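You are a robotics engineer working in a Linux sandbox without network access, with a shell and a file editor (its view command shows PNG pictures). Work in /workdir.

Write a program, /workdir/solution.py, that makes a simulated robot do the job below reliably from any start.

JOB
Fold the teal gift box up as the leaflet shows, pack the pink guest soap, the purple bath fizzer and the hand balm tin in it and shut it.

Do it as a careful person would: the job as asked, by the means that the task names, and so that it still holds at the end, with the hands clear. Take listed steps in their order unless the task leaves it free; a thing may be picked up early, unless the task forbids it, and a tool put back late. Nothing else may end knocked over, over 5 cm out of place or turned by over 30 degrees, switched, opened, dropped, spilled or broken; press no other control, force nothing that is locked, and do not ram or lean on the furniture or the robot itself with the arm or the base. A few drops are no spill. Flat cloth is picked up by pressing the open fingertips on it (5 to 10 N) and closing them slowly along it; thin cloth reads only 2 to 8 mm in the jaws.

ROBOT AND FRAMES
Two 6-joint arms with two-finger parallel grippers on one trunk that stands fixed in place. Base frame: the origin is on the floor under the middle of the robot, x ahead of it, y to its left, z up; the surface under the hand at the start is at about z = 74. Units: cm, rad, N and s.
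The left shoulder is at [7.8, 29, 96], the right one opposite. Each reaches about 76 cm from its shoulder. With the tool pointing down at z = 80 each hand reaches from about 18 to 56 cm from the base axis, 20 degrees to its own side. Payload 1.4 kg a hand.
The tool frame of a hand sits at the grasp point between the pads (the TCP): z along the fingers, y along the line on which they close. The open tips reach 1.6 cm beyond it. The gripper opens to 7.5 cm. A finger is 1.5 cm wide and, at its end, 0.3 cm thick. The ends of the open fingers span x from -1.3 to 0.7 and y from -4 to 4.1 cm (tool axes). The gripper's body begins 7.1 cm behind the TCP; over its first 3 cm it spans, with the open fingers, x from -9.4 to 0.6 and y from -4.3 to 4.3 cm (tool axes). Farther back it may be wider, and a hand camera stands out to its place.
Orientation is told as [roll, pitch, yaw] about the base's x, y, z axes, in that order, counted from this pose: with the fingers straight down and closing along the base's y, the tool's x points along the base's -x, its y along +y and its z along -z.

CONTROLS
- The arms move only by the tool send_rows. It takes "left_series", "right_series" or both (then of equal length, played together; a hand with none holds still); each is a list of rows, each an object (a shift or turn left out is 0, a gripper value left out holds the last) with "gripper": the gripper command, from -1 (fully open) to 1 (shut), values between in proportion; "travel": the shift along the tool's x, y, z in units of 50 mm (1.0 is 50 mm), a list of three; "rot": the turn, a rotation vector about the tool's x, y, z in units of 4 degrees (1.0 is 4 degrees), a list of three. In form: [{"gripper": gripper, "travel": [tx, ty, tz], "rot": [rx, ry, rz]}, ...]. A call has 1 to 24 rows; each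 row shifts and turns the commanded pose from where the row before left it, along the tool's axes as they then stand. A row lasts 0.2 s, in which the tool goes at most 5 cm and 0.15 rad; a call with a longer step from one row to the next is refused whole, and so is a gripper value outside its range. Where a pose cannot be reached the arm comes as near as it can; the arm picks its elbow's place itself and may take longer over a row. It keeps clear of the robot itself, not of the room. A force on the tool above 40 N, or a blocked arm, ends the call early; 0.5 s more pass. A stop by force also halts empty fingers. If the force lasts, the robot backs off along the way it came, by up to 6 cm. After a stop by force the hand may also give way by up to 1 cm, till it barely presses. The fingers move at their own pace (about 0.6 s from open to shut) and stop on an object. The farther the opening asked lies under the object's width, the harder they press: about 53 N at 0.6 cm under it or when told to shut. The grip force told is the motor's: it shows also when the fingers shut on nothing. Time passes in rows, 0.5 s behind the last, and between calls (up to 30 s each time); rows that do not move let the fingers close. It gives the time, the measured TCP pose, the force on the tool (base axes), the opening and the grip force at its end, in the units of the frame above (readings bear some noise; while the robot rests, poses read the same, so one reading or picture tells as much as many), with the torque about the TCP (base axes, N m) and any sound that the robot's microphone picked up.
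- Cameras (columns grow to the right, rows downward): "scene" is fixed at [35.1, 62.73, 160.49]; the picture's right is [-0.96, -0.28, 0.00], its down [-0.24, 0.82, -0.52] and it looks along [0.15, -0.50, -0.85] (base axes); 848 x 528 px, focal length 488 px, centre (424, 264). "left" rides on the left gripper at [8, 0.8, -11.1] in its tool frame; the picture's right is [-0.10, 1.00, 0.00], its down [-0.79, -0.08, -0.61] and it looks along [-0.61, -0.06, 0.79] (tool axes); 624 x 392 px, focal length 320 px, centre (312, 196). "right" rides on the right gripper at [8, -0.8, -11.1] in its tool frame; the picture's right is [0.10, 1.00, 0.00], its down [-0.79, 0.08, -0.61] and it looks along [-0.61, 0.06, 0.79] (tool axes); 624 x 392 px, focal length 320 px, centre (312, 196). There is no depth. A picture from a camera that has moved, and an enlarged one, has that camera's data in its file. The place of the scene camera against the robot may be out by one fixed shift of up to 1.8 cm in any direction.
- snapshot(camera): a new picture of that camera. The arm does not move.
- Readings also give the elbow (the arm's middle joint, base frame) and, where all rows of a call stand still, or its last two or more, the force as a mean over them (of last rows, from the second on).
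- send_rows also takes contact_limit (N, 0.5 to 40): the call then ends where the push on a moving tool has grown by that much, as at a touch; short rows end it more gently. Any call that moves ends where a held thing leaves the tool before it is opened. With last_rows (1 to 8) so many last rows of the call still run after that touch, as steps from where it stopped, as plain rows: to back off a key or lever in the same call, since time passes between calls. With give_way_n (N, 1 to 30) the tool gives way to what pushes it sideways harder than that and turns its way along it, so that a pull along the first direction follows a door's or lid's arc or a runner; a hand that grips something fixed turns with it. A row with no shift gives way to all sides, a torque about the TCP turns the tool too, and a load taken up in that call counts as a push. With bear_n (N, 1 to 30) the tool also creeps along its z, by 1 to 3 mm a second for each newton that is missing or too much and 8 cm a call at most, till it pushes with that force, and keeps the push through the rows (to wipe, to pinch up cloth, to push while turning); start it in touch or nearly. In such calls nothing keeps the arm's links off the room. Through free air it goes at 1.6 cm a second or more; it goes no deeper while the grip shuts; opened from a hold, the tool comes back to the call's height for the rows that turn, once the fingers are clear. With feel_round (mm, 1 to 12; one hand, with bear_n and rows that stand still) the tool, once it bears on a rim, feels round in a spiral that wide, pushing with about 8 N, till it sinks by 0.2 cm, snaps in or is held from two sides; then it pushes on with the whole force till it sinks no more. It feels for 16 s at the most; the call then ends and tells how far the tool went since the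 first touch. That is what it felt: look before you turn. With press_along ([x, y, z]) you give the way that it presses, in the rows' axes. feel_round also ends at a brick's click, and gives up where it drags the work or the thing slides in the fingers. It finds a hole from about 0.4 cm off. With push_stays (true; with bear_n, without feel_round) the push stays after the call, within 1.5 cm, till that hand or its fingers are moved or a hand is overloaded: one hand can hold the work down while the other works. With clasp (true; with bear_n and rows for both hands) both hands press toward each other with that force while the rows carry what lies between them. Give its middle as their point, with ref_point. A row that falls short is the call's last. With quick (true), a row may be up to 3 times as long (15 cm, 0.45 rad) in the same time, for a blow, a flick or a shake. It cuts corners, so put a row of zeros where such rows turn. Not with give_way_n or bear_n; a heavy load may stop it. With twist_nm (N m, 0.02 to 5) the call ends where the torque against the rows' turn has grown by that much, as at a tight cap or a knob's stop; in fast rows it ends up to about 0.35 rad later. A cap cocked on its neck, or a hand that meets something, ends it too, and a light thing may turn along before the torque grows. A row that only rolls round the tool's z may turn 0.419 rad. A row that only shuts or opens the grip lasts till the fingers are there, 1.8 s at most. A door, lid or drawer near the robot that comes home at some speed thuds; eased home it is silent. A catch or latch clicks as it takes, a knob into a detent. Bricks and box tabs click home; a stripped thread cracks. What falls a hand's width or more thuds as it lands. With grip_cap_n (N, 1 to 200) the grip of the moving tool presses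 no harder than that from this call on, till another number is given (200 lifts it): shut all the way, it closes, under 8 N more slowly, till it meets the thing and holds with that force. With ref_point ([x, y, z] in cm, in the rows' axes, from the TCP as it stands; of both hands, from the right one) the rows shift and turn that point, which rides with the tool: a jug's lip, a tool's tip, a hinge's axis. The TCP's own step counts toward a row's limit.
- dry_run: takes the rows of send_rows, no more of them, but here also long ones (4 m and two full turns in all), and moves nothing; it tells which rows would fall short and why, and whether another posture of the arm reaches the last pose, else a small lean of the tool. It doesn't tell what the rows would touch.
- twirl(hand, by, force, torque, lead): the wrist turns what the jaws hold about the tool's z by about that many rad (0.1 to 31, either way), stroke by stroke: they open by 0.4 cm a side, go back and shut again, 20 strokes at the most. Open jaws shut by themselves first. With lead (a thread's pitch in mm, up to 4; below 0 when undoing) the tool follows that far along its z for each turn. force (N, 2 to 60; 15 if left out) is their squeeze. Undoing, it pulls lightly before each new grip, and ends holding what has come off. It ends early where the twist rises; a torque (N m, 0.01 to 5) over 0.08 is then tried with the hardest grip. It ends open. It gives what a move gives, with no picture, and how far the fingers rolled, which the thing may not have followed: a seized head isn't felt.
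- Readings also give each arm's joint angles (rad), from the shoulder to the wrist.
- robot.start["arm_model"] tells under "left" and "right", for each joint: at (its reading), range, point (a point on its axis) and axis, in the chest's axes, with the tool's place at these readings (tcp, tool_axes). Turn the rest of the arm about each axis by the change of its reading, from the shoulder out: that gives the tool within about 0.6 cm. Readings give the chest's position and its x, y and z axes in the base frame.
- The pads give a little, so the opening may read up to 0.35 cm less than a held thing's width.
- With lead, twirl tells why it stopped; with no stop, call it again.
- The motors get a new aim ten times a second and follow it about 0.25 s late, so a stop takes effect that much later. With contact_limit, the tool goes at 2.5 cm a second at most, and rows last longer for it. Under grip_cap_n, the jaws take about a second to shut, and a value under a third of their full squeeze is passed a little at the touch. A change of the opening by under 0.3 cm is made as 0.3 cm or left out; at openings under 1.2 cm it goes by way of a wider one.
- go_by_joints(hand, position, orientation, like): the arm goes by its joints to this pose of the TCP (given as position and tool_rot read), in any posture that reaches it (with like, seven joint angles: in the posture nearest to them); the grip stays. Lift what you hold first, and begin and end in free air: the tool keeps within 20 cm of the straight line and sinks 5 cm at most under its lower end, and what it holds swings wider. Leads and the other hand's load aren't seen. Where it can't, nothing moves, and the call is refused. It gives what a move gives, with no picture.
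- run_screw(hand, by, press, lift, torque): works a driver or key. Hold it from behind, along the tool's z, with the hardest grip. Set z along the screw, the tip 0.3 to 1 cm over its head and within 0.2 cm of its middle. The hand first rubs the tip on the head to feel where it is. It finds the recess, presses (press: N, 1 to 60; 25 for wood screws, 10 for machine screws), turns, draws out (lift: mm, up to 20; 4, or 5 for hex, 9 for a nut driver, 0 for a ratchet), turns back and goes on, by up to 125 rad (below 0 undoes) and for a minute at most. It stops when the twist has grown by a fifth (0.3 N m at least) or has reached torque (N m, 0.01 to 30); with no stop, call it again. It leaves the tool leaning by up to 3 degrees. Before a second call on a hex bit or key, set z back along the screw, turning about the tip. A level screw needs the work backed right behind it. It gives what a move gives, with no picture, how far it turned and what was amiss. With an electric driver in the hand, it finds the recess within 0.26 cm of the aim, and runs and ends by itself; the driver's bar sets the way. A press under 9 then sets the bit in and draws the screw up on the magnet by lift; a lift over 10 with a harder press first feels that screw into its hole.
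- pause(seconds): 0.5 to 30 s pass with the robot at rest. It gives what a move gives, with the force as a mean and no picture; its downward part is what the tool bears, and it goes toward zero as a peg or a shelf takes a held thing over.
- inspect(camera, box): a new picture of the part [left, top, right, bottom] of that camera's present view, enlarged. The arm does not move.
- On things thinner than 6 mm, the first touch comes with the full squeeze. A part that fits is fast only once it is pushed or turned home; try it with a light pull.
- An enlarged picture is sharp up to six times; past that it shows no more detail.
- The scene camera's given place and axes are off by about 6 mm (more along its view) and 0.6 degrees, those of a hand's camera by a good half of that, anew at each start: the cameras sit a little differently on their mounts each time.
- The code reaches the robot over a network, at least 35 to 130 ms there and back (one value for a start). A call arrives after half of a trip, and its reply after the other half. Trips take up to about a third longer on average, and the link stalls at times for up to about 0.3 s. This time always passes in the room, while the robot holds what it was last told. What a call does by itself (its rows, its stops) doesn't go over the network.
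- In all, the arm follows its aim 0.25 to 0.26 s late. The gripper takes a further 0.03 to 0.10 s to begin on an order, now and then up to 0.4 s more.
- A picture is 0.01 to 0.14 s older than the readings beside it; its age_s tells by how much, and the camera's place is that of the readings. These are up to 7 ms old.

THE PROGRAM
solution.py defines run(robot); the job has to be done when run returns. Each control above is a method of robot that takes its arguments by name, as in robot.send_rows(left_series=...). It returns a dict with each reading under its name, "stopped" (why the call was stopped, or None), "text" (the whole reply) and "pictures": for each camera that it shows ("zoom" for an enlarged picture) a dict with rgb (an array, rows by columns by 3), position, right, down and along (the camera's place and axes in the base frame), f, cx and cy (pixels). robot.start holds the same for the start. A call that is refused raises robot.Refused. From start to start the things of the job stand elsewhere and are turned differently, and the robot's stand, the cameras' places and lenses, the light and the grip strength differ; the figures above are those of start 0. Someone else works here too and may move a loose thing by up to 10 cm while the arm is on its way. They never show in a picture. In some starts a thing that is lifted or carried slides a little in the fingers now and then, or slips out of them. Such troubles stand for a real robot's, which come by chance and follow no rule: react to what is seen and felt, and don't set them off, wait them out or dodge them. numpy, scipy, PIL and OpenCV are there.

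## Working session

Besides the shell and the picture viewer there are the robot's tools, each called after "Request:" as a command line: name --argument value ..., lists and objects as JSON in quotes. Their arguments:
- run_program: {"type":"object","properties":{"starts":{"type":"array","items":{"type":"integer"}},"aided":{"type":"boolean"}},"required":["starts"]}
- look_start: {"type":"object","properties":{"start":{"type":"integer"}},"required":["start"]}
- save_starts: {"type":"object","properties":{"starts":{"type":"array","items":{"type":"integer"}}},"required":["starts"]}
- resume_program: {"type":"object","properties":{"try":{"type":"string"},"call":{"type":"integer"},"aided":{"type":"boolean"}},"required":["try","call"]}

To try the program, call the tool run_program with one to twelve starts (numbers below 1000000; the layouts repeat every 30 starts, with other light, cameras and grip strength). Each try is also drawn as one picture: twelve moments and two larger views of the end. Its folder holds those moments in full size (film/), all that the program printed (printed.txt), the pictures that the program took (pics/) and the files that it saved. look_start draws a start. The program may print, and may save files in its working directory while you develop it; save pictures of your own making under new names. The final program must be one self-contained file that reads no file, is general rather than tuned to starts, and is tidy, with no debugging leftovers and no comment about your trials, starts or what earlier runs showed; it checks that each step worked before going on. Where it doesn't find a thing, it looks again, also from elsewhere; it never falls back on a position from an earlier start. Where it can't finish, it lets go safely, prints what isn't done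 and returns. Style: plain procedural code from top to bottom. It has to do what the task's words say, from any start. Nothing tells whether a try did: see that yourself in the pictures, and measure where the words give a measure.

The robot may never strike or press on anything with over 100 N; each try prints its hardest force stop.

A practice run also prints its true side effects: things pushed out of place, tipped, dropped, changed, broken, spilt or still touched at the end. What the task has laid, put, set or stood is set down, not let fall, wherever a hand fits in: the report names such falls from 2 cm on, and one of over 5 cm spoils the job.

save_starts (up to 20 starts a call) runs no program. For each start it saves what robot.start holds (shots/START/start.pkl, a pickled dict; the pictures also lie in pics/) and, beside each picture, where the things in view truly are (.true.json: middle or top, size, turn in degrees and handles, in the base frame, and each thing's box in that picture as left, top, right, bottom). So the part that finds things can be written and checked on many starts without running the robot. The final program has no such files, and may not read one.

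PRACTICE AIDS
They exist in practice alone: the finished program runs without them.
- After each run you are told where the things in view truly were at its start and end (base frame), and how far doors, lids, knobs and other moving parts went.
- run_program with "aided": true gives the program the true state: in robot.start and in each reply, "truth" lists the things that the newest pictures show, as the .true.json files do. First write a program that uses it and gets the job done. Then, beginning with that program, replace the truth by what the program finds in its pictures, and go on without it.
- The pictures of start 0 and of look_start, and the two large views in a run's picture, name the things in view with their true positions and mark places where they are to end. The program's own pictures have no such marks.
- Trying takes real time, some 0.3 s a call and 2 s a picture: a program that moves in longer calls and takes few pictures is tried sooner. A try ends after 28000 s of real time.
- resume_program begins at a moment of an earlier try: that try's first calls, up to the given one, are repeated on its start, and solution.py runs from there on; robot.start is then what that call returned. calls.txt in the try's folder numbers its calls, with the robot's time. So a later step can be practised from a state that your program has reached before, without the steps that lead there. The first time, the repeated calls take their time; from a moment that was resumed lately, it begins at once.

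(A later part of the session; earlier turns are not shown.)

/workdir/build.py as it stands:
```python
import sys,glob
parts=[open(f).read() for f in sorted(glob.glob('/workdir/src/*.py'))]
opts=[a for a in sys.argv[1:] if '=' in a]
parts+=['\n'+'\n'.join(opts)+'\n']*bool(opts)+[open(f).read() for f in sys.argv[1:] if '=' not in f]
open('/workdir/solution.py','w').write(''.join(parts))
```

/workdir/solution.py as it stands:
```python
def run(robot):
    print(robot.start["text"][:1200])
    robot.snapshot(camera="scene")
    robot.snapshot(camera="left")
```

Request:
resume_program --try "078_start122" --call 106 --aided true

```text
start 122: the program ran to its end; ended at 209 s after 2 calls; force stops 1, the hardest at 40 N; side effects: none; picture: runs/080_start122/film.png
truly, at the start (base frame, cm): teal gift box middle [38.1, 13.1, 74.1], turned -27.0 degrees; pink guest soap middle [52.1, -16.4, 75.2], turned -11.0 degrees; teal gift box inside top [38.2, 13.2, 74.3], turned -27.0 degrees; purple bath fizzer middle [35.2, -14.7, 75.1], turned 91.0 degrees; hand balm tin middle [55.1, -6.9, 75.0], turned -87.0 degrees; teal gift box left side middle [27.2, 18.7, 74.1], turned to 0.0 degrees (shut 90.0, open 0.0); teal gift box left front ear middle [22.3, 9.1, 74.1], turned to -0.0 degrees (shut 90.0, open 0.0); teal gift box front wall middle [33.2, 3.4, 74.1], turned to -0.0 degrees (shut 90.0, open 0.0); teal gift box left back ear middle [32.1, 28.3, 74.1], turned to 0.0 degrees (shut 90.0, open 0.0); teal gift box wall top middle [31.8, 0.8, 74.1], turned to -0.0 degrees (shut 90.0, open 0.0); teal gift box back wall middle [43.1, 22.7, 74.1], turned to -0.0 degrees (shut 90.0, open 0.0); teal gift box inner wall middle [30.5, -1.8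, 74.1], turned to -0.0 degrees (shut 90.0, open 0.0); teal gift box right side middle [49.1, 7.5, 74.1], turned to 0.0 degrees (shut 90.0, open 0.0); teal gift box right front ear middle [44.2, -2.1, 74.1], turned to -0.0 degrees (shut 90.0, open 0.0); teal gift box left lid wing middle [37.9, 37.3, 74.1], turned to 0.0 degrees (shut 90.0, open 0.0); teal gift box right back ear middle [54.0, 17.0, 74.1], turned to 0.0 degrees (shut 90.0, open 0.0)
truly, at the end (base frame, cm): teal gift box middle [43.3, 11.2, 74.2], turned 18.0 degrees; pink guest soap middle [47.3, -37.5, 75.2], turned 0.0 degrees; teal gift box inside top [43.2, 11.4, 74.3], turned 18.0 degrees; purple bath fizzer middle [36.8, -37.6, 75.1], turned 78.0 degrees; hand balm tin middle [57.0, -37.7, 75.0], turned -102.0 degrees; teal gift box right side middle [55.0, 15.0, 74.2], turned to -0.0 degrees (shut 90.0, open 0.0); teal gift box right back ear middle [51.7, 25.2, 74.2], turned to 0.2 degrees (shut 90.0, open 0.0); teal gift box right front ear middle [58.3, 4.7, 74.2], turned to 0.4 degrees (shut 90.0, open 0.0); teal gift box back wall middle [40.0, 21.6, 74.2], turned to -0.0 degrees (shut 90.0, open 0.0); teal gift box front wall middle [46.6, 0.9, 74.2], turned to 0.7 degrees (shut 90.0, open 0.0); teal gift box wall top middle [47.5, -1.9, 74.2], turned to -0.0 degrees (shut 90.0, open 0.0); teal gift box right lid wing middle [47.5, 35.1, 74.2], turned to 0.0 degrees (shut 90.0, open 0.0); teal gift box inner wall middle [48.4, -4.7, 74.3], turned to -0.0 degrees (shut 90.0, open 0.0); teal gift box lid middle [36.9, 31.4, 74.2], turned to 0.0 degrees (shut 90.0, open 0.0); teal gift box left side middle [31.6, 7.5, 74.5], turned to 6.7 degrees (shut 90.0, open 0.0); leaflet middle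 [78.8, 14.8, 87.3], turned -89.0 degrees
truly, parts that move: teal gift box left side turns from 90 (shut) to 0 (open) degrees: 0 at the start, 0 to 8.9 on the way, 6.7 at the end; teal gift box left front ear turns from 90 (shut) to 0 (open) degrees: -0 at the start, -0 to -0 on the way, 0 at the end; teal gift box front wall turns from 90 (shut) to 0 (open) degrees: -0 at the start, -0 to 1 on the way, 0.7 at the end; teal gift box left back ear turns from 90 (shut) to 0 (open) degrees: 0 at the start, 0 to 0.2 on the way, 0.2 at the end; teal gift box wall top turns from 90 (shut) to 0 (open) degrees: -0 at the start, -0 to -0 on the way, -0 at the end; teal gift box back wall turns from 90 (shut) to 0 (open) degrees: -0 at the start, -0 to 1.6 on the way, -0 at the end; teal gift box inner wall turns from 90 (shut) to 0 (open) degrees: -0 at the start, -0 to -0 on the way, -0 at the end; teal gift box right side turns from 90 (shut) to 0 (open) degrees: 0 at the start, 0 to 2.8 on the way, -0 at the end
time_s: 208.7
left_position: [53.53, 15.88, 76.46]
left_tool_rot: [-0.004, -0.394, -1.182]
left_force: [1.8, 0.1, 0.2]
left_ft_torque: [-0.02, 0.04, 0.06]
left_grip_width: 0.0
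left_gripper_force: 0.1
left_joint angles: [0.251, 0.953, 0.0, 1.29, 0.656, 1.255, -0.894]
left_elbow: [28.79, 24.2, 111.29]
right_position: [28.64, -21.33, 97.59]
right_tool_rot: [0.023, 0.056, -0.045]
right_force: [0.0, 0.2, 1.3]
right_ft_torque: [0.02, 0.06, 0.03]
right_grip_width: 7.49
right_gripper_force: 0.0
right_joint angles: [0.281, 0.084, 0.0, 1.766, 1.337, 1.531, 0.326]
right_elbow: [10.01, -28.81, 122.32]
left joints allow a turn about the tool's z of: [1.047, -2.967]
chest position: [-0.0, -0.01, 95.99]
chest axes: [[1.0, 0.0, 0.0], [0.0, 1.0, 0.0], [0.0, 0.0, 1.0]]
stops so far: 1, the hardest at 40 N
stopped in row 6 (left hand): the force on the tool passed its limit at 40 N (the readings are from after the stop); the commanded pose is now the measured one
```

```bash
cd /workdir && python3 build.py && cmp solution.py /tmp/clean_078.py
```

```text
(no output)
```

Request:
run_program --starts '[20,21,22,23,24,25,26,27,28,29]'

```text
start 20: the program ran to its end; ended at 976 s after 453 calls; force stops 0; side effects: none; picture: runs/081_start20/film.png
truly, at the start (base frame, cm): teal gift box middle [41.7, 17.9, 74.1], turned -4.0 degrees; pink guest soap middle [69.2, -14.9, 75.2], turned -91.0 degrees; teal gift box inside top [41.7, 18.0, 74.3], turned -4.0 degrees; purple bath fizzer middle [50.2, -19.8, 75.1], turned -136.0 degrees; hand balm tin middle [59.8, -9.0, 75.0], turned -117.0 degrees; teal gift box left side middle [29.4, 18.8, 74.1], turned to 0.0 degrees (shut 90.0, open 0.0); teal gift box left front ear middle [28.6, 8.0, 74.1], turned to -0.0 degrees (shut 90.0, open 0.0); teal gift box left back ear middle [30.2, 29.5, 74.1], turned to 0.0 degrees (shut 90.0, open 0.0); teal gift box inner wall middle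 [40.5, 1.1, 74.1], turned to -0.0 degrees (shut 90.0, open 0.0); teal gift box front wall middle [40.9, 7.1, 74.1], turned to -0.0 degrees (shut 90.0, open 0.0); teal gift box wall top middle [40.7, 4.1, 74.1], turned to -0.0 degrees (shut 90.0, open 0.0); teal gift box back wall middle [42.5, 28.7, 74.1], turned to -0.0 degrees (shut 90.0, open 0.0); teal gift box right side middle [54.0, 17.0, 74.1], turned to 0.0 degrees (shut 90.0, open 0.0); teal gift box left lid wing middle [32.1, 40.1, 74.1], turned to 0.0 degrees (shut 90.0, open 0.0); teal gift box right front ear middle [53.2, 6.2, 74.1], turned to -0.0 degrees (shut 90.0, open 0.0); teal gift box lid middle [43.2, 38.9, 74.1], turned to 0.0 degrees (shut 90.0, open 0.0)
truly, at the end (base frame, cm): teal gift box left lid wing middle [32.6, -6.0, 77.1], turned to 98.3 degrees (shut 90.0, open 0.0); teal gift box left side middle [31.9, -6.4, 76.8], turned to 89.7 degrees (shut 90.0, open 0.0); teal gift box lid middle [41.5, -5.2, 79.2], turned to 94.3 degrees (shut 90.0, open 0.0); teal gift box left back ear middle [34.4, 1.6, 76.8], turned to 89.5 degrees (shut 90.0, open 0.0); teal gift box wall top middle [42.0, -13.7, 79.5], turned to 85.1 degrees (shut 90.0, open 0.0); teal gift box inner wall middle [41.9, -13.4, 76.9], turned to 94.1 degrees (shut 90.0, open 0.0); teal gift box lid flap middle [41.9, -12.9, 76.7], turned to 85.5 degrees (shut 90.0, open 0.0); teal gift box front wall middle [42.0, -14.1, 76.8], turned to 89.5 degrees (shut 90.0, open 0.0); teal gift box back wall middle [41.1, 2.4, 76.8], turned to 87.8 degrees (shut 90.0, open 0.0); teal gift box right side middle [51.2, -5.3, 76.8], turned to 89.7 degrees (shut 90.0, open 0.0)
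truly, parts that move: teal gift box left side turns from 90 (shut) to 0 (open) degrees: 0 at the start, 0 to 161.6 on the way, 89.7 at the end; teal gift box left front ear turns from 90 (shut) to 0 (open) degrees: -0 at the start, -78.9 to 147.5 on the way, 89.6 at the end; teal gift box left back ear turns from 90 (shut) to 0 (open) degrees: 0 at the start, -78.9 to 153.1 on the way, 89.5 at the end; teal gift box inner wall turns from 90 (shut) to 0 (open) degrees: -0 at the start, -0 to 111.8 on the way, 94.1 at the end; teal gift box front wall turns from 90 (shut) to 0 (open) degrees: -0 at the start, -0.3 to 90.7 on the way, 89.5 at the end; teal gift box wall top turns from 90 (shut) to 0 (open) degrees: -0 at the start, -0.1 to 97.6 on the way, 85.1 at the end; teal gift box back wall turns from 90 (shut) to 0 (open) degrees: -0 at the start, -1.3 to 90.5 on the way, 87.8 at the end; teal gift box right side turns from 90 (shut) to 0 (open) degrees: 0 at the start, 0 to 161.6 on the way, 89.7 at the end
The box is folded, packed and shut.

start 21: the program ran to its end; ended at 926 s after 427 calls; force stops 0; side effects: none; picture: runs/081_start21/film.png
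truly, at the start (base frame, cm): teal gift box middle [35.2, 19.5, 74.1], turned 8.0 degrees; pink guest soap middle [36.6, -5.5, 75.2], turned 88.0 degrees; teal gift box inside top [35.1, 19.7, 74.3], turned 8.0 degrees; purple bath fizzer middle [33.4, -14.9, 75.1], turned 147.0 degrees; hand balm tin middle [55.6, 2.2, 75.0], turned -141.0 degrees; teal gift box front wall middle [36.7, 8.8, 74.1], turned to -0.0 degrees (shut 90.0, open 0.0); teal gift box left side middle [23.0, 17.8, 74.1], turned to 0.0 degrees (shut 90.0, open 0.0); teal gift box back wall middle [33.6, 30.2, 74.1], turned to -0.0 degrees (shut 90.0, open 0.0); teal gift box wall top middle [37.1, 5.9, 74.1], turned to -0.0 degrees (shut 90.0, open 0.0); teal gift box right side middle [47.4, 21.3, 74.1], turned to 0.0 degrees (shut 90.0, open 0.0); teal gift box left front ear middle [24.5, 7.1, 74.1], turned to -0.0 degrees (shut 90.0, open 0.0); teal gift box inner wall middle [37.6, 3.0, 74.1], turned to -0.0 degrees (shut 90.0, open 0.0); teal gift box right front ear middle [48.9, 10.6, 74.1], turned to -0.0 degrees (shut 90.0, open 0.0); teal gift box left back ear middle [21.5, 28.4, 74.1], turned to 0.0 degrees (shut 90.0, open 0.0); teal gift box right back ear middle [45.8, 31.9, 74.1], turned to 0.0 degrees (shut 90.0, open 0.0); teal gift box lid middle [32.1, 40.4, 74.1], turned to 0.0 degrees (shut 90.0, open 0.0)
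truly, at the end (base frame, cm): teal gift box left lid wing middle [32.2, -3.7, 77.2], turned to 98.5 degrees (shut 90.0, open 0.0); teal gift box left side middle [31.5, -4.2, 76.8], turned to 89.7 degrees (shut 90.0, open 0.0); teal gift box lid middle [41.1, -2.9, 79.2], turned to 94.1 degrees (shut 90.0, open 0.0); teal gift box wall top middle [41.6, -11.4, 79.5], turned to 84.1 degrees (shut 90.0, open 0.0); teal gift box left back ear middle [33.9, 3.8, 76.8], turned to 89.5 degrees (shut 90.0, open 0.0); teal gift box inner wall middle [41.6, -11.0, 76.9], turned to 95.1 degrees (shut 90.0, open 0.0); teal gift box lid flap middle [41.6, -10.6, 76.7], turned to 85.7 degrees (shut 90.0, open 0.0); teal gift box front wall middle [41.6, -11.8, 76.8], turned to 89.5 degrees (shut 90.0, open 0.0); teal gift box back wall middle [40.5, 4.7, 76.8], turned to 87.8 degrees (shut 90.0, open 0.0); teal gift box right side middle [50.7, -2.9, 76.8], turned to 89.7 degrees (shut 90.0, open 0.0)
truly, parts that move: teal gift box front wall turns from 90 (shut) to 0 (open) degrees: -0 at the start, -0.4 to 90.5 on the way, 89.5 at the end; teal gift box left side turns from 90 (shut) to 0 (open) degrees: 0 at the start, 0 to 161.5 on the way, 89.7 at the end; teal gift box back wall turns from 90 (shut) to 0 (open) degrees: -0 at the start, -1 to 90.5 on the way, 87.8 at the end; teal gift box wall top turns from 90 (shut) to 0 (open) degrees: -0 at the start, -0.1 to 97 on the way, 84.1 at the end; teal gift box right side turns from 90 (shut) to 0 (open) degrees: 0 at the start, 0 to 161.6 on the way, 89.7 at the end; teal gift box left front ear turns from 90 (shut) to 0 (open) degrees: -0 at the start, -78.9 to 148.5 on the way, 89.6 at the end; teal gift box inner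 wall turns from 90 (shut) to 0 (open) degrees: -0 at the start, -0 to 108.9 on the way, 95.1 at the end; teal gift box right front ear turns from 90 (shut) to 0 (open) degrees: -0 at the start, -78.9 to 119.4 on the way, 89.6 at the end
The box is folded, packed and shut.

start 22: the program ran to its end; ended at 940 s after 447 calls; force stops 1, the hardest at 40 N; side effects: none; picture: runs/081_start22/film.png
truly, at the start (base frame, cm): teal gift box middle [48.4, 14.4, 74.1], turned 10.0 degrees; pink guest soap middle [63.4, -15.8, 75.2], turned -111.0 degrees; teal gift box inside top [48.4, 14.6, 74.3], turned 10.0 degrees; purple bath fizzer middle [35.4, -20.5, 75.1], turned -90.0 degrees; hand balm tin middle [54.4, -21.8, 75.0], turned 154.0 degrees; teal gift box left side middle [36.3, 12.3, 74.1], turned to 0.0 degrees (shut 90.0, open 0.0); teal gift box left back ear middle [34.4, 22.9, 74.1], turned to 0.0 degrees (shut 90.0, open 0.0); teal gift box left front ear middle [38.1, 1.7, 74.1], turned to -0.0 degrees (shut 90.0, open 0.0); teal gift box back wall middle [46.5, 25.1, 74.1], turned to -0.0 degrees (shut 90.0, open 0.0); teal gift box front wall middle [50.3, 3.8, 74.1], turned to -0.0 degrees (shut 90.0, open 0.0); teal gift box left lid wing middle [33.6, 33.6, 74.1], turned to 0.0 degrees (shut 90.0, open 0.0); teal gift box wall top middle [50.8, 0.8, 74.1], turned to -0.0 degrees (shut 90.0, open 0.0); teal gift box inner wall middle [51.3, -2.1, 74.1], turned to -0.0 degrees (shut 90.0, open 0.0); teal gift box lid middle [44.7, 35.2, 74.1], turned to 0.0 degrees (shut 90.0, open 0.0); teal gift box right side middle [60.5, 16.6, 74.1], turned to 0.0 degrees (shut 90.0, open 0.0); teal gift box right back ear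 middle [58.6, 27.1, 74.1], turned to 0.0 degrees (shut 90.0, open 0.0)
truly, at the end (base frame, cm): teal gift box middle [41.9, -5.4, 74.1], turned 5.0 degrees; teal gift box left lid wing middle [33.0, -5.6, 77.1], turned to 98.3 degrees (shut 90.0, open 0.0); teal gift box left side middle [32.3, -6.2, 76.8], turned to 89.7 degrees (shut 90.0, open 0.0); teal gift box lid middle [41.8, -4.7, 79.1], turned to 94.6 degrees (shut 90.0, open 0.0); teal gift box left back ear middle [34.5, 1.9, 76.8], turned to 89.8 degrees (shut 90.0, open 0.0); teal gift box wall top middle [42.6, -13.2, 79.5], turned to 82.5 degrees (shut 90.0, open 0.0); teal gift box inner wall middle [42.5, -12.8, 76.9], turned to 96.7 degrees (shut 90.0, open 0.0); teal gift box lid flap middle [42.5, -12.4, 76.6], turned to 85.2 degrees (shut 90.0, open 0.0); teal gift box front wall middle [42.6, -13.5, 76.8], turned to 89.5 degrees (shut 90.0, open 0.0); teal gift box back wall middle [41.2, 2.9, 76.8], turned to 87.8 degrees (shut 90.0, open 0.0); teal gift box right side middle [51.5, -4.6, 76.8], turned to 89.7 degrees (shut 90.0, open 0.0)
truly, parts that move: teal gift box left side turns from 90 (shut) to 0 (open) degrees: 0 at the start, 0 to 161.5 on the way, 89.7 at the end; teal gift box left back ear turns from 90 (shut) to 0 (open) degrees: 0 at the start, -78.9 to 147.4 on the way, 89.8 at the end; teal gift box left front ear turns from 90 (shut) to 0 (open) degrees: -0 at the start, -78.9 to 149.1 on the way, 89.6 at the end; teal gift box back wall turns from 90 (shut) to 0 (open) degrees: -0 at the start, -0.7 to 90.5 on the way, 87.8 at the end; teal gift box front wall turns from 90 (shut) to 0 (open) degrees: -0 at the start, -0.7 to 90.5 on the way, 89.5 at the end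; teal gift box left lid wing turns from 90 (shut) to 0 (open) degrees: 0 at the start, 0 to 172 on the way, 98.3 at the end; teal gift box wall top turns from 90 (shut) to 0 (open) degrees: -0 at the start, -0.1 to 97 on the way, 82.5 at the end; teal gift box inner wall turns from 90 (shut) to 0 (open) degrees: -0 at the start, -0 to 109.3 on the way, 96.7 at the end
Trouble with the back wall: stopped in row 24 (right hand): the force on the tool passed its limit at 40 N (the readings are from after the stop); the commanded pose is now the measured one.
The box is folded, packed and shut.

start 23: the program ran to its end; ended at 905 s after 417 calls; force stops 0; side effects: none; picture: runs/081_start23/film.png
truly, at the start (base frame, cm): teal gift box middle [39.5, 10.1, 74.1], turned 6.0 degrees; pink guest soap middle [33.9, -23.6, 75.2], turned -65.0 degrees; teal gift box inside top [39.5, 10.2, 74.3], turned 6.0 degrees; purple bath fizzer middle [59.4, -30.0, 75.1], turned -101.0 degrees; hand balm tin middle [61.6, -11.7, 75.0], turned 159.0 degrees; teal gift box left side middle [27.3, 8.9, 74.1], turned to 0.0 degrees (shut 90.0, open 0.0); teal gift box left back ear middle [26.3, 19.6, 74.1], turned to 0.0 degrees (shut 90.0, open 0.0); teal gift box back wall middle [38.5, 20.8, 74.1], turned to -0.0 degrees (shut 90.0, open 0.0); teal gift box left front ear middle [28.3, -1.8, 74.1], turned to -0.0 degrees (shut 90.0, open 0.0); teal gift box front wall middle [40.6, -0.7, 74.1], turned to -0.0 degrees (shut 90.0, open 0.0); teal gift box inner wall middle [41.1, -6.6, 74.1], turned to -0.0 degrees (shut 90.0, open 0.0); teal gift box wall top middle [40.9, -3.7, 74.1], turned to -0.0 degrees (shut 90.0, open 0.0); teal gift box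 right side middle [51.8, 11.2, 74.1], turned to 0.0 degrees (shut 90.0, open 0.0); teal gift box left lid wing middle [26.3, 30.3, 74.1], turned to 0.0 degrees (shut 90.0, open 0.0); teal gift box lid middle [37.5, 31.1, 74.1], turned to 0.0 degrees (shut 90.0, open 0.0); teal gift box right back ear middle [50.7, 21.9, 74.1], turned to 0.0 degrees (shut 90.0, open 0.0)
truly, at the end (base frame, cm): teal gift box left lid wing middle [32.9, -5.9, 77.1], turned to 98.1 degrees (shut 90.0, open 0.0); teal gift box left side middle [32.2, -6.4, 76.8], turned to 89.7 degrees (shut 90.0, open 0.0); teal gift box lid middle [41.8, -5.1, 79.1], turned to 94.6 degrees (shut 90.0, open 0.0); teal gift box left back ear middle [34.6, 1.6, 76.8], turned to 89.7 degrees (shut 90.0, open 0.0); teal gift box wall top middle [42.3, -13.6, 79.5], turned to 84.7 degrees (shut 90.0, open 0.0); teal gift box inner wall middle [42.3, -13.2, 76.9], turned to 94.5 degrees (shut 90.0, open 0.0); teal gift box lid flap middle [42.3, -12.8, 76.6], turned to 85.1 degrees (shut 90.0, open 0.0); teal gift box front wall middle [42.3, -14.0, 76.8], turned to 89.5 degrees (shut 90.0, open 0.0); teal gift box back wall middle [41.3, 2.5, 76.8], turned to 87.8 degrees (shut 90.0, open 0.0); teal gift box right side middle [51.5, -5.2, 76.8], turned to 89.7 degrees (shut 90.0, open 0.0)
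truly, parts that move: teal gift box left side turns from 90 (shut) to 0 (open) degrees: 0 at the start, 0 to 161.5 on the way, 89.7 at the end; teal gift box left back ear turns from 90 (shut) to 0 (open) degrees: 0 at the start, -78.9 to 159.2 on the way, 89.7 at the end; teal gift box back wall turns from 90 (shut) to 0 (open) degrees: -0 at the start, -0.6 to 90.5 on the way, 87.8 at the end; teal gift box left front ear turns from 90 (shut) to 0 (open) degrees: -0 at the start, -78.9 to 148.9 on the way, 89.6 at the end; teal gift box front wall turns from 90 (shut) to 0 (open) degrees: -0 at the start, -2.4 to 90.5 on the way, 89.5 at the end; teal gift box inner wall turns from 90 (shut) to 0 (open) degrees: -0 at the start, -0 to 108.3 on the way, 94.5 at the end; teal gift box wall top turns from 90 (shut) to 0 (open) degrees: -0 at the start, -0.1 to 97.2 on the way, 84.7 at the end; teal gift box right side turns from 90 (shut) to 0 (open) degrees: 0 at the start, 0 to 161.6 on the way, 89.7 at the end
The box is folded, packed and shut.

start 24: the program ran to its end; ended at 1033 s after 464 calls; force stops 0; side effects: none; picture: runs/081_start24/film.png
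truly, at the start (base frame, cm): teal gift box middle [37.8, 15.4, 74.1], turned -11.0 degrees; pink guest soap middle [31.9, -9.1, 75.2], turned -78.0 degrees; teal gift box inside top [37.9, 15.6, 74.3], turned -11.0 degrees; purple bath fizzer middle [23.6, -4.3, 75.1], turned 38.0 degrees; hand balm tin middle [47.2, -12.9, 75.0], turned 87.0 degrees; teal gift box inner wall middle [34.8, -1.0, 74.1], turned to -0.0 degrees (shut 90.0, open 0.0); teal gift box left side middle [25.7, 17.7, 74.1], turned to 0.0 degrees (shut 90.0, open 0.0); teal gift box wall top middle [35.3, 1.8, 74.1], turned to -0.0 degrees (shut 90.0, open 0.0); teal gift box left front ear middle [23.8, 7.1, 74.1], turned to -0.0 degrees (shut 90.0, open 0.0); teal gift box front wall middle [35.9, 4.8, 74.1], turned to -0.0 degrees (shut 90.0, open 0.0); teal gift box left back ear middle [27.7, 28.2, 74.1], turned to 0.0 degrees (shut 90.0, open 0.0); teal gift box back wall middle [39.8, 26.1, 74.1], turned to -0.0 degrees (shut 90.0, open 0.0); teal gift box right front ear middle [48.0, 2.6, 74.1], turned to -0.0 degrees (shut 90.0, open 0.0); teal gift box right side middle [50.0, 13.2, 74.1], turned to 0.0 degrees (shut 90.0, open 0.0); teal gift box right back ear middle [51.9, 23.8, 74.1], turned to 0.0 degrees (shut 90.0, open 0.0); teal gift box left lid wing middle [30.7, 38.6, 74.1], turned to 0.0 degrees (shut 90.0, open 0.0)
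truly, at the end (base frame, cm): teal gift box middle [41.2, -5.6, 74.1], turned 3.0 degrees; teal gift box left lid wing middle [32.3, -5.7, 77.1], turned to 98.1 degrees (shut 90.0, open 0.0); teal gift box left side middle [31.6, -6.2, 76.8], turned to 89.7 degrees (shut 90.0, open 0.0); teal gift box lid middle [41.2, -4.9, 79.1], turned to 94.6 degrees (shut 90.0, open 0.0); teal gift box left back ear middle [34.1, 1.8, 76.8], turned to 89.7 degrees (shut 90.0, open 0.0); teal gift box wall top middle [41.6, -13.5, 79.5], turned to 85.0 degrees (shut 90.0, open 0.0); teal gift box inner wall middle [41.6, -13.1, 76.9], turned to 94.2 degrees (shut 90.0, open 0.0); teal gift box lid flap middle [41.6, -12.6, 76.6], turned to 85.2 degrees (shut 90.0, open 0.0); teal gift box front wall middle [41.7, -13.8, 76.8], turned to 89.5 degrees (shut 90.0, open 0.0); teal gift box back wall middle [40.8, 2.6, 76.8], turned to 87.8 degrees (shut 90.0, open 0.0); teal gift box right side middle [50.9, -5.1, 76.8], turned to 89.7 degrees (shut 90.0, open 0.0)
truly, parts that move: teal gift box inner wall turns from 90 (shut) to 0 (open) degrees: -0 at the start, -0 to 108.8 on the way, 94.2 at the end; teal gift box left side turns from 90 (shut) to 0 (open) degrees: 0 at the start, 0 to 161.6 on the way, 89.7 at the end; teal gift box wall top turns from 90 (shut) to 0 (open) degrees: -0 at the start, -0.1 to 97.1 on the way, 85 at the end; teal gift box left front ear turns from 90 (shut) to 0 (open) degrees: -0 at the start, -78.9 to 149.2 on the way, 89.6 at the end; teal gift box front wall turns from 90 (shut) to 0 (open) degrees: -0 at the start, -0.7 to 90.5 on the way, 89.5 at the end; teal gift box left back ear turns from 90 (shut) to 0 (open) degrees: 0 at the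 start, -78.9 to 158.2 on the way, 89.7 at the end; teal gift box back wall turns from 90 (shut) to 0 (open) degrees: -0 at the start, -0.8 to 90.5 on the way, 87.8 at the end; teal gift box right front ear turns from 90 (shut) to 0 (open) degrees: -0 at the start, -78.9 to 121.4 on the way, 89.6 at the end
The box is folded, packed and shut.

start 25: the program ran to its end; ended at 985 s after 467 calls; force stops 0; side effects: none; picture: runs/081_start25/film.png
truly, at the start (base frame, cm): teal gift box middle [44.9, 13.3, 74.1], turned -144.0 degrees; pink guest soap middle [27.4, -7.6, 75.2], turned -153.0 degrees; teal gift box inside top [45.0, 13.2, 74.3], turned -144.0 degrees; purple bath fizzer middle [34.6, -16.2, 75.1], turned -174.0 degrees; hand balm tin middle [42.9, -24.4, 75.0], turned -143.0 degrees; teal gift box front wall middle [38.5, 22.1, 74.1], turned to -0.0 degrees (shut 90.0, open 0.0); teal gift box wall top middle [36.8, 24.5, 74.1], turned to -0.0 degrees (shut 90.0, open 0.0); teal gift box right front ear middle [28.6, 14.8, 74.1], turned to -0.0 degrees (shut 90.0, open 0.0); teal gift box inner wall middle [35.1, 26.9, 74.1], turned to -0.0 degrees (shut 90.0, open 0.0); teal gift box right side middle [34.9, 6.1, 74.1], turned to 0.0 degrees (shut 90.0, open 0.0); teal gift box left front ear middle [48.5, 29.3, 74.1], turned to -0.0 degrees (shut 90.0, open 0.0); teal gift box left side middle [54.9, 20.6, 74.1], turned to 0.0 degrees (shut 90.0, open 0.0); teal gift box back wall middle [51.3, 4.6, 74.1], turned to -0.0 degrees (shut 90.0, open 0.0); teal gift box right back ear middle [41.3, -2.6, 74.1], turned to 0.0 degrees (shut 90.0, open 0.0); teal gift box right lid wing middle [48.4, -10.6, 74.1], turned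 to 0.0 degrees (shut 90.0, open 0.0); teal gift box left back ear middle [61.2, 11.9, 74.1], turned to 0.0 degrees (shut 90.0, open 0.0)
truly, at the end (base frame, cm): teal gift box left lid wing middle [32.1, -5.1, 77.2], turned to 98.0 degrees (shut 90.0, open 0.0); teal gift box left side middle [31.3, -5.6, 76.8], turned to 89.7 degrees (shut 90.0, open 0.0); teal gift box lid middle [40.9, -4.3, 79.2], turned to 93.8 degrees (shut 90.0, open 0.0); teal gift box wall top middle [41.5, -12.9, 79.5], turned to 84.4 degrees (shut 90.0, open 0.0); teal gift box left back ear middle [33.8, 2.4, 76.8], turned to 89.5 degrees (shut 90.0, open 0.0); teal gift box lid flap middle [41.4, -12.0, 76.8], turned to 86.0 degrees (shut 90.0, open 0.0); teal gift box inner wall middle [41.4, -12.5, 76.9], turned to 94.8 degrees (shut 90.0, open 0.0); teal gift box front wall middle [41.5, -13.2, 76.8], turned to 89.5 degrees (shut 90.0, open 0.0); teal gift box back wall middle [40.5, 3.2, 76.8], turned to 87.7 degrees (shut 90.0, open 0.0); teal gift box right side middle [50.6, -4.4, 76.8], turned to 89.7 degrees (shut 90.0, open 0.0)
truly, parts that move: teal gift box front wall turns from 90 (shut) to 0 (open) degrees: -0 at the start, -0.7 to 90.5 on the way, 89.5 at the end; teal gift box wall top turns from 90 (shut) to 0 (open) degrees: -0 at the start, -0.1 to 97.1 on the way, 84.4 at the end; teal gift box right front ear turns from 90 (shut) to 0 (open) degrees: -0 at the start, -78.9 to 121 on the way, 89.6 at the end; teal gift box inner wall turns from 90 (shut) to 0 (open) degrees: -0 at the start, -0 to 108.9 on the way, 94.8 at the end; teal gift box right side turns from 90 (shut) to 0 (open) degrees: 0 at the start, 0 to 161.6 on the way, 89.7 at the end;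 teal gift box left front ear turns from 90 (shut) to 0 (open) degrees: -0 at the start, -78.9 to 150.5 on the way, 89.6 at the end; teal gift box left side turns from 90 (shut) to 0 (open) degrees: 0 at the start, 0 to 161.5 on the way, 89.7 at the end; teal gift box back wall turns from 90 (shut) to 0 (open) degrees: -0 at the start, -1.4 to 90.5 on the way, 87.7 at the end
The box is folded, packed and shut.

start 26: the program ran to its end; ended at 951 s after 447 calls; force stops 0; side effects: none; picture: runs/081_start26/film.png
truly, at the start (base frame, cm): teal gift box middle [50.8, 4.2, 74.1], turned 9.0 degrees; pink guest soap middle [41.8, -34.9, 75.2], turned 50.0 degrees; teal gift box inside top [50.7, 4.4, 74.3], turned 9.0 degrees; purple bath fizzer middle [25.2, -24.2, 75.1], turned 33.0 degrees; hand balm tin middle [59.9, -20.6, 75.0], turned 75.0 degrees; teal gift box left side middle [38.6, 2.3, 74.1], turned to 0.0 degrees (shut 90.0, open 0.0); teal gift box left back ear middle [36.9, 12.9, 74.1], turned to 0.0 degrees (shut 90.0, open 0.0); teal gift box left front ear middle [40.3, -8.3, 74.1], turned to -0.0 degrees (shut 90.0, open 0.0); teal gift box left lid wing middle [36.3, 23.7, 74.1], turned to 0.0 degrees (shut 90.0, open 0.0); teal gift box back wall middle [49.1, 14.9, 74.1], turned to -0.0 degrees (shut 90.0, open 0.0); teal gift box inner wall middle [53.4, -12.3, 74.1], turned to -0.0 degrees (shut 90.0, open 0.0); teal gift box wall top middle [52.9, -9.4, 74.1], turned to -0.0 degrees (shut 90.0, open 0.0); teal gift box lid middle [47.5, 25.1, 74.1], turned to 0.0 degrees (shut 90.0, open 0.0); teal gift box front wall middle [52.4, -6.5, 74.1], turned to -0.0 degrees (shut 90.0, open 0.0); teal gift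 box lid flap middle [46.0, 34.8, 74.1], turned to 0.0 degrees (shut 90.0, open 0.0); teal gift box right back ear middle [61.2, 16.7, 74.1], turned to 0.0 degrees (shut 90.0, open 0.0)
truly, at the end (base frame, cm): teal gift box left side middle [31.2, -5.1, 76.8], turned to 89.7 degrees (shut 90.0, open 0.0); teal gift box left lid wing middle [31.9, -4.7, 77.1], turned to 98.0 degrees (shut 90.0, open 0.0); teal gift box wall top middle [41.2, -12.6, 79.5], turned to 85.5 degrees (shut 90.0, open 0.0); teal gift box lid middle [40.8, -4.1, 79.1], turned to 94.7 degrees (shut 90.0, open 0.0); teal gift box left back ear middle [33.8, 2.8, 76.8], turned to 89.5 degrees (shut 90.0, open 0.0); teal gift box inner wall middle [41.2, -12.2, 76.9], turned to 93.7 degrees (shut 90.0, open 0.0); teal gift box lid flap middle [41.1, -11.8, 76.6], turned to 85.1 degrees (shut 90.0, open 0.0); teal gift box front wall middle [41.2, -12.9, 76.8], turned to 89.5 degrees (shut 90.0, open 0.0); teal gift box back wall middle [40.5, 3.5, 76.8], turned to 87.8 degrees (shut 90.0, open 0.0); teal gift box right side middle [50.5, -4.4, 76.8], turned to 89.7 degrees (shut 90.0, open 0.0)
truly, parts that move: teal gift box left side turns from 90 (shut) to 0 (open) degrees: 0 at the start, 0 to 161.7 on the way, 89.7 at the end; teal gift box left back ear turns from 90 (shut) to 0 (open) degrees: 0 at the start, -78.9 to 159.4 on the way, 89.5 at the end; teal gift box left front ear turns from 90 (shut) to 0 (open) degrees: -0 at the start, -78.9 to 147.9 on the way, 89.6 at the end; teal gift box left lid wing turns from 90 (shut) to 0 (open) degrees: 0 at the start, 0 to 171.8 on the way, 98 at the end; teal gift box back wall turns from 90 (shut) to 0 (open) degrees: -0 at the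 start, -1.1 to 90.5 on the way, 87.8 at the end; teal gift box inner wall turns from 90 (shut) to 0 (open) degrees: -0 at the start, -0 to 104.1 on the way, 93.7 at the end; teal gift box wall top turns from 90 (shut) to 0 (open) degrees: -0 at the start, -0.1 to 97 on the way, 85.5 at the end; teal gift box lid turns from 90 (shut) to 0 (open) degrees: 0 at the start, -1.1 to 94.7 on the way, 94.7 at the end
Trouble with the lid: back at 39 degrees, lid at 65 degrees.
The box is folded, packed and shut.

start 27: the program ran to its end; ended at 914 s after 440 calls; force stops 0; side effects: none; picture: runs/081_start27/film.png
truly, at the start (base frame, cm): teal gift box middle [48.4, 14.4, 74.1], turned 21.0 degrees; pink guest soap middle [41.1, -20.1, 75.2], turned -31.0 degrees; teal gift box inside top [48.3, 14.6, 74.3], turned 21.0 degrees; purple bath fizzer middle [37.8, -9.7, 75.1], turned 126.0 degrees; hand balm tin middle [64.0, -11.6, 75.0], turned 118.0 degrees; teal gift box left back ear middle [33.0, 19.9, 74.1], turned to 0.0 degrees (shut 90.0, open 0.0); teal gift box left side middle [36.9, 9.9, 74.1], turned to 0.0 degrees (shut 90.0, open 0.0); teal gift box back wall middle [44.4, 24.5, 74.1], turned to -0.0 degrees (shut 90.0, open 0.0); teal gift box left lid wing middle [30.0, 30.2, 74.1], turned to 0.0 degrees (shut 90.0, open 0.0); teal gift box left front ear middle [40.9, -0.1, 74.1], turned to -0.0 degrees (shut 90.0, open 0.0); teal gift box lid middle [40.6, 34.1, 74.1], turned to -0.0 degrees (shut 90.0, open 0.0); teal gift box front wall middle [52.3, 4.3, 74.1], turned to -0.0 degrees (shut 90.0, open 0.0); teal gift box wall top middle [53.4, 1.5, 74.1], turned to -0.0 degrees (shut 90.0, open 0.0); teal gift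 box right back ear middle [55.9, 28.9, 74.1], turned to 0.0 degrees (shut 90.0, open 0.0); teal gift box right side middle [59.8, 18.9, 74.1], turned to -0.0 degrees (shut 90.0, open 0.0); teal gift box inner wall middle [54.5, -1.2, 74.1], turned to -0.0 degrees (shut 90.0, open 0.0)
truly, at the end (base frame, cm): teal gift box left lid wing middle [32.6, -5.9, 77.1], turned to 98.5 degrees (shut 90.0, open 0.0); teal gift box left side middle [31.9, -6.4, 76.8], turned to 89.7 degrees (shut 90.0, open 0.0); teal gift box left back ear middle [34.3, 1.6, 76.8], turned to 89.7 degrees (shut 90.0, open 0.0); teal gift box lid middle [41.5, -5.1, 79.1], turned to 94.6 degrees (shut 90.0, open 0.0); teal gift box wall top middle [42.0, -13.6, 79.5], turned to 84.2 degrees (shut 90.0, open 0.0); teal gift box inner wall middle [42.0, -13.2, 76.9], turned to 95.0 degrees (shut 90.0, open 0.0); teal gift box lid flap middle [42.0, -12.8, 76.6], turned to 85.1 degrees (shut 90.0, open 0.0); teal gift box front wall middle [42.0, -13.9, 76.8], turned to 89.5 degrees (shut 90.0, open 0.0); teal gift box back wall middle [41.0, 2.5, 76.8], turned to 87.8 degrees (shut 90.0, open 0.0); teal gift box right side middle [51.2, -5.2, 76.8], turned to 89.7 degrees (shut 90.0, open 0.0)
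truly, parts that move: teal gift box left back ear turns from 90 (shut) to 0 (open) degrees: 0 at the start, -78.9 to 150 on the way, 89.7 at the end; teal gift box left side turns from 90 (shut) to 0 (open) degrees: 0 at the start, 0 to 161.5 on the way, 89.7 at the end; teal gift box back wall turns from 90 (shut) to 0 (open) degrees: -0 at the start, -0.6 to 90.5 on the way, 87.8 at the end; teal gift box left lid wing turns from 90 (shut) to 0 (open) degrees: 0 at the start, 0 to 172 on the way, 98.5 at the end; teal gift box left front ear turns from 90 (shut) to 0 (open) degrees: -0 at the start, -78.9 to 148.2 on the way, 89.6 at the end; teal gift box lid turns from 90 (shut) to 0 (open) degrees: -0 at the start, -0.4 to 94.6 on the way, 94.6 at the end; teal gift box front wall turns from 90 (shut) to 0 (open) degrees: -0 at the start, -2.1 to 90.5 on the way, 89.5 at the end; teal gift box wall top turns from 90 (shut) to 0 (open) degrees: -0 at the start, -0.1 to 97.1 on the way, 84.2 at the end
Trouble with a side wall: the finger missed the card's edge.
The box is folded, packed and shut.

start 28: the program ran to its end; ended at 1096 s after 535 calls; force stops 0; side effects: none; picture: runs/081_start28/film.png
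truly, at the start (base frame, cm): teal gift box middle [39.7, 27.4, 74.1], turned 31.0 degrees; pink guest soap middle [34.3, -5.8, 75.2], turned -86.0 degrees; teal gift box inside top [39.6, 27.5, 74.3], turned 31.0 degrees; purple bath fizzer middle [47.7, -1.5, 75.1], turned 93.0 degrees; hand balm tin middle [63.7, 10.9, 75.0], turned 24.0 degrees; teal gift box left side middle [29.2, 21.0, 74.1], turned to 0.0 degrees (shut 90.0, open 0.0); teal gift box left back ear middle [23.6, 30.2, 74.1], turned to 0.0 degrees (shut 90.0, open 0.0); teal gift box left front ear middle [34.8, 11.8, 74.1], turned to -0.0 degrees (shut 90.0, open 0.0); teal gift box back wall middle [34.1, 36.6, 74.1], turned to -0.0 degrees (shut 90.0, open 0.0); teal gift box front wall middle [45.3, 18.1, 74.1], turned to -0.0 degrees (shut 90.0, open 0.0); teal gift box wall top middle [46.9, 15.5, 74.1], turned to -0.0 degrees (shut 90.0, open 0.0); teal gift box inner wall middle [48.4, 13.0, 74.1], turned to -0.0 degrees (shut 90.0, open 0.0); teal gift box left lid wing middle [19.0, 39.9, 74.1], turned to 0.0 degrees (shut 90.0, open 0.0); teal gift box right side middle [50.3, 33.7, 74.1], turned to -0.0 degrees (shut 90.0, open 0.0); teal gift box lid middle [28.8, 45.5, 74.1], turned to -0.0 degrees (shut 90.0, open 0.0); teal gift box right back ear middle [44.7, 42.9, 74.1], turned to 0.0 degrees (shut 90.0, open 0.0)
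truly, at the end (base frame, cm): teal gift box middle [41.2, -5.2, 74.1], turned 5.0 degrees; pink guest soap middle [40.9, -2.2, 75.5], turned -176.0 degrees; teal gift box inside top [41.2, -5.1, 74.3], turned 5.0 degrees; purple bath fizzer middle [35.9, -8.9, 75.4], turned 82.0 degrees; hand balm tin middle [46.8, -7.9, 75.3], turned 16.0 degrees; teal gift box left lid wing middle [31.6, 1.4, 85.5], turned to 95.0 degrees (shut 90.0, open 0.0); teal gift box lid flap middle [40.7, 0.8, 94.6], turned to 30.9 degrees (shut 90.0, open 0.0); teal gift box left side middle [31.6, -6.1, 76.8], turned to 89.1 degrees (shut 90.0, open 0.0); teal gift box lid middle [40.4, 4.3, 85.7], turned to 53.3 degrees (shut 90.0, open 0.0); teal gift box left back ear middle [33.8, 2.1, 76.8], turned to 86.6 degrees (shut 90.0, open 0.0); teal gift box wall top middle [41.9, -13.1, 79.5], turned to 84.9 degrees (shut 90.0, open 0.0); teal gift box inner wall middle [41.9, -12.7, 76.9], turned to 94.3 degrees (shut 90.0, open 0.0); teal gift box front wall middle [41.9, -13.4, 76.8], turned to 89.5 degrees (shut 90.0, open 0.0); teal gift box right lid wing middle [49.4, 3.0, 85.5], turned to 98.6 degrees (shut 90.0, open 0.0); teal gift box back wall middle [40.4, 4.6, 76.2], turned to 51.2 degrees (shut 90.0, open 0.0); teal gift box right back ear middle [47.3, 3.3, 76.8], turned to 86.6 degrees (shut 90.0, open 0.0)
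truly, parts that move: teal gift box left side turns from 90 (shut) to 0 (open) degrees: 0 at the start, 0 to 161.6 on the way, 89.1 at the end; teal gift box left back ear turns from 90 (shut) to 0 (open) degrees: 0 at the start, -78.9 to 159.3 on the way, 86.6 at the end; teal gift box left front ear turns from 90 (shut) to 0 (open) degrees: -0 at the start, -78.9 to 151.9 on the way, 89.6 at the end; teal gift box back wall turns from 90 (shut) to 0 (open) degrees: -0 at the start, -1 to 90.5 on the way, 51.2 at the end; teal gift box front wall turns from 90 (shut) to 0 (open) degrees: -0 at the start, -0.6 to 90.6 on the way, 89.5 at the end; teal gift box wall top turns from 90 (shut) to 0 (open) degrees: -0 at the start, -0.1 to 97.4 on the way, 84.9 at the end; teal gift box inner wall turns from 90 (shut) to 0 (open) degrees: -0 at the start, -0 to 107.9 on the way, 94.3 at the end; teal gift box left lid wing turns from 90 (shut) to 0 (open) degrees: 0 at the start, 0 to 172 on the way, 95 at the end
Trouble with the soap: stopped in row 9 (right hand): the held thing left the tool; the commanded pose is now the measured one.
Trouble with the lid: back at 41 degrees, lid at 66 degrees.
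Trouble with the lid: back at 44 degrees, lid at 63 degrees.
Trouble with the lid: back at 46 degrees, lid at 60 degrees.
Trouble with the lid: back at 47 degrees, lid at 58 degrees.
Stopped, since the lid didn't work. Not done: shutting the box.

start 29: the program ran to its end; ended at 924 s after 430 calls; force stops 0; side effects: none; picture: runs/081_start29/film.png
truly, at the start (base frame, cm): teal gift box middle [43.9, -1.7, 74.1], turned -25.0 degrees; pink guest soap middle [37.7, -25.6, 75.2], turned -85.0 degrees; teal gift box inside top [43.9, -1.6, 74.3], turned -25.0 degrees; purple bath fizzer middle [50.9, -35.9, 75.1], turned -27.0 degrees; hand balm tin middle [62.8, -25.0, 75.0], turned -106.0 degrees; teal gift box left side middle [32.7, 3.5, 74.1], turned to 0.0 degrees (shut 90.0, open 0.0); teal gift box left front ear middle [28.2, -6.2, 74.1], turned to -0.0 degrees (shut 90.0, open 0.0); teal gift box inner wall middle [36.8, -16.9, 74.1], turned to -0.0 degrees (shut 90.0, open 0.0); teal gift box wall top middle [38.0, -14.2, 74.1], turned to -0.0 degrees (shut 90.0, open 0.0); teal gift box front wall middle [39.3, -11.5, 74.1], turned to -0.0 degrees (shut 90.0, open 0.0); teal gift box left back ear middle [37.3, 13.2, 74.1], turned to 0.0 degrees (shut 90.0, open 0.0); teal gift box right front ear middle [50.4, -16.7, 74.1], turned to -0.0 degrees (shut 90.0, open 0.0); teal gift box back wall middle [48.5, 8.1, 74.1], turned to -0.0 degrees (shut 90.0, open 0.0); teal gift box left lid wing middle [42.8, 22.5, 74.1], turned to 0.0 degrees (shut 90.0, open 0.0); teal gift box right side middle [55.0, -7.0, 74.1], turned to 0.0 degrees (shut 90.0, open 0.0); teal gift box lid middle [52.9, 17.4, 74.1], turned to 0.0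 degrees (shut 90.0, open 0.0)
truly, at the end (base frame, cm): teal gift box middle [42.2, -4.3, 74.1], turned 6.0 degrees; teal gift box left side middle [32.5, -5.2, 76.8], turned to 89.7 degrees (shut 90.0, open 0.0); teal gift box left lid wing middle [33.2, -4.7, 77.1], turned to 98.0 degrees (shut 90.0, open 0.0); teal gift box lid middle [42.1, -3.6, 79.1], turned to 94.6 degrees (shut 90.0, open 0.0); teal gift box wall top middle [42.9, -12.1, 79.5], turned to 84.1 degrees (shut 90.0, open 0.0); teal gift box left back ear middle [34.7, 2.9, 76.8], turned to 89.6 degrees (shut 90.0, open 0.0); teal gift box inner wall middle [42.9, -11.7, 76.9], turned to 95.1 degrees (shut 90.0, open 0.0); teal gift box lid flap middle [42.8, -11.2, 76.6], turned to 85.2 degrees (shut 90.0, open 0.0); teal gift box front wall middle [42.9, -12.4, 76.8], turned to 89.5 degrees (shut 90.0, open 0.0); teal gift box back wall middle [41.4, 4.0, 76.8], turned to 87.8 degrees (shut 90.0, open 0.0); teal gift box right front ear middle [49.6, -11.4, 76.8], turned to 89.6 degrees (shut 90.0, open 0.0); teal gift box right side middle [51.8, -3.3, 76.8], turned to 89.7 degrees (shut 90.0, open 0.0)
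truly, parts that move: teal gift box left side turns from 90 (shut) to 0 (open) degrees: 0 at the start, 0 to 161.6 on the way, 89.7 at the end; teal gift box left front ear turns from 90 (shut) to 0 (open) degrees: -0 at the start, -78.9 to 153.4 on the way, 89.6 at the end; teal gift box inner wall turns from 90 (shut) to 0 (open) degrees: -0 at the start, -0 to 109.1 on the way, 95.1 at the end; teal gift box wall top turns from 90 (shut) to 0 (open) degrees: -0 at the start, -0.1 to 98.4 on the way, 84.1 at the end; teal gift box front wall turns from 90 (shut) to 0 (open) degrees: -0 at the start, -2.1 to 91.8 on the way, 89.5 at the end; teal gift box left back ear turns from 90 (shut) to 0 (open) degrees: 0 at the start, -78.9 to 160.6 on the way, 89.6 at the end; teal gift box right front ear turns from 90 (shut) to 0 (open) degrees: -0 at the start, -78.9 to 119.5 on the way, 89.6 at the end; teal gift box back wall turns from 90 (shut) to 0 (open) degrees: -0 at the start, -2.1 to 90.5 on the way, 87.8 at the end
The box is folded, packed and shut.
```

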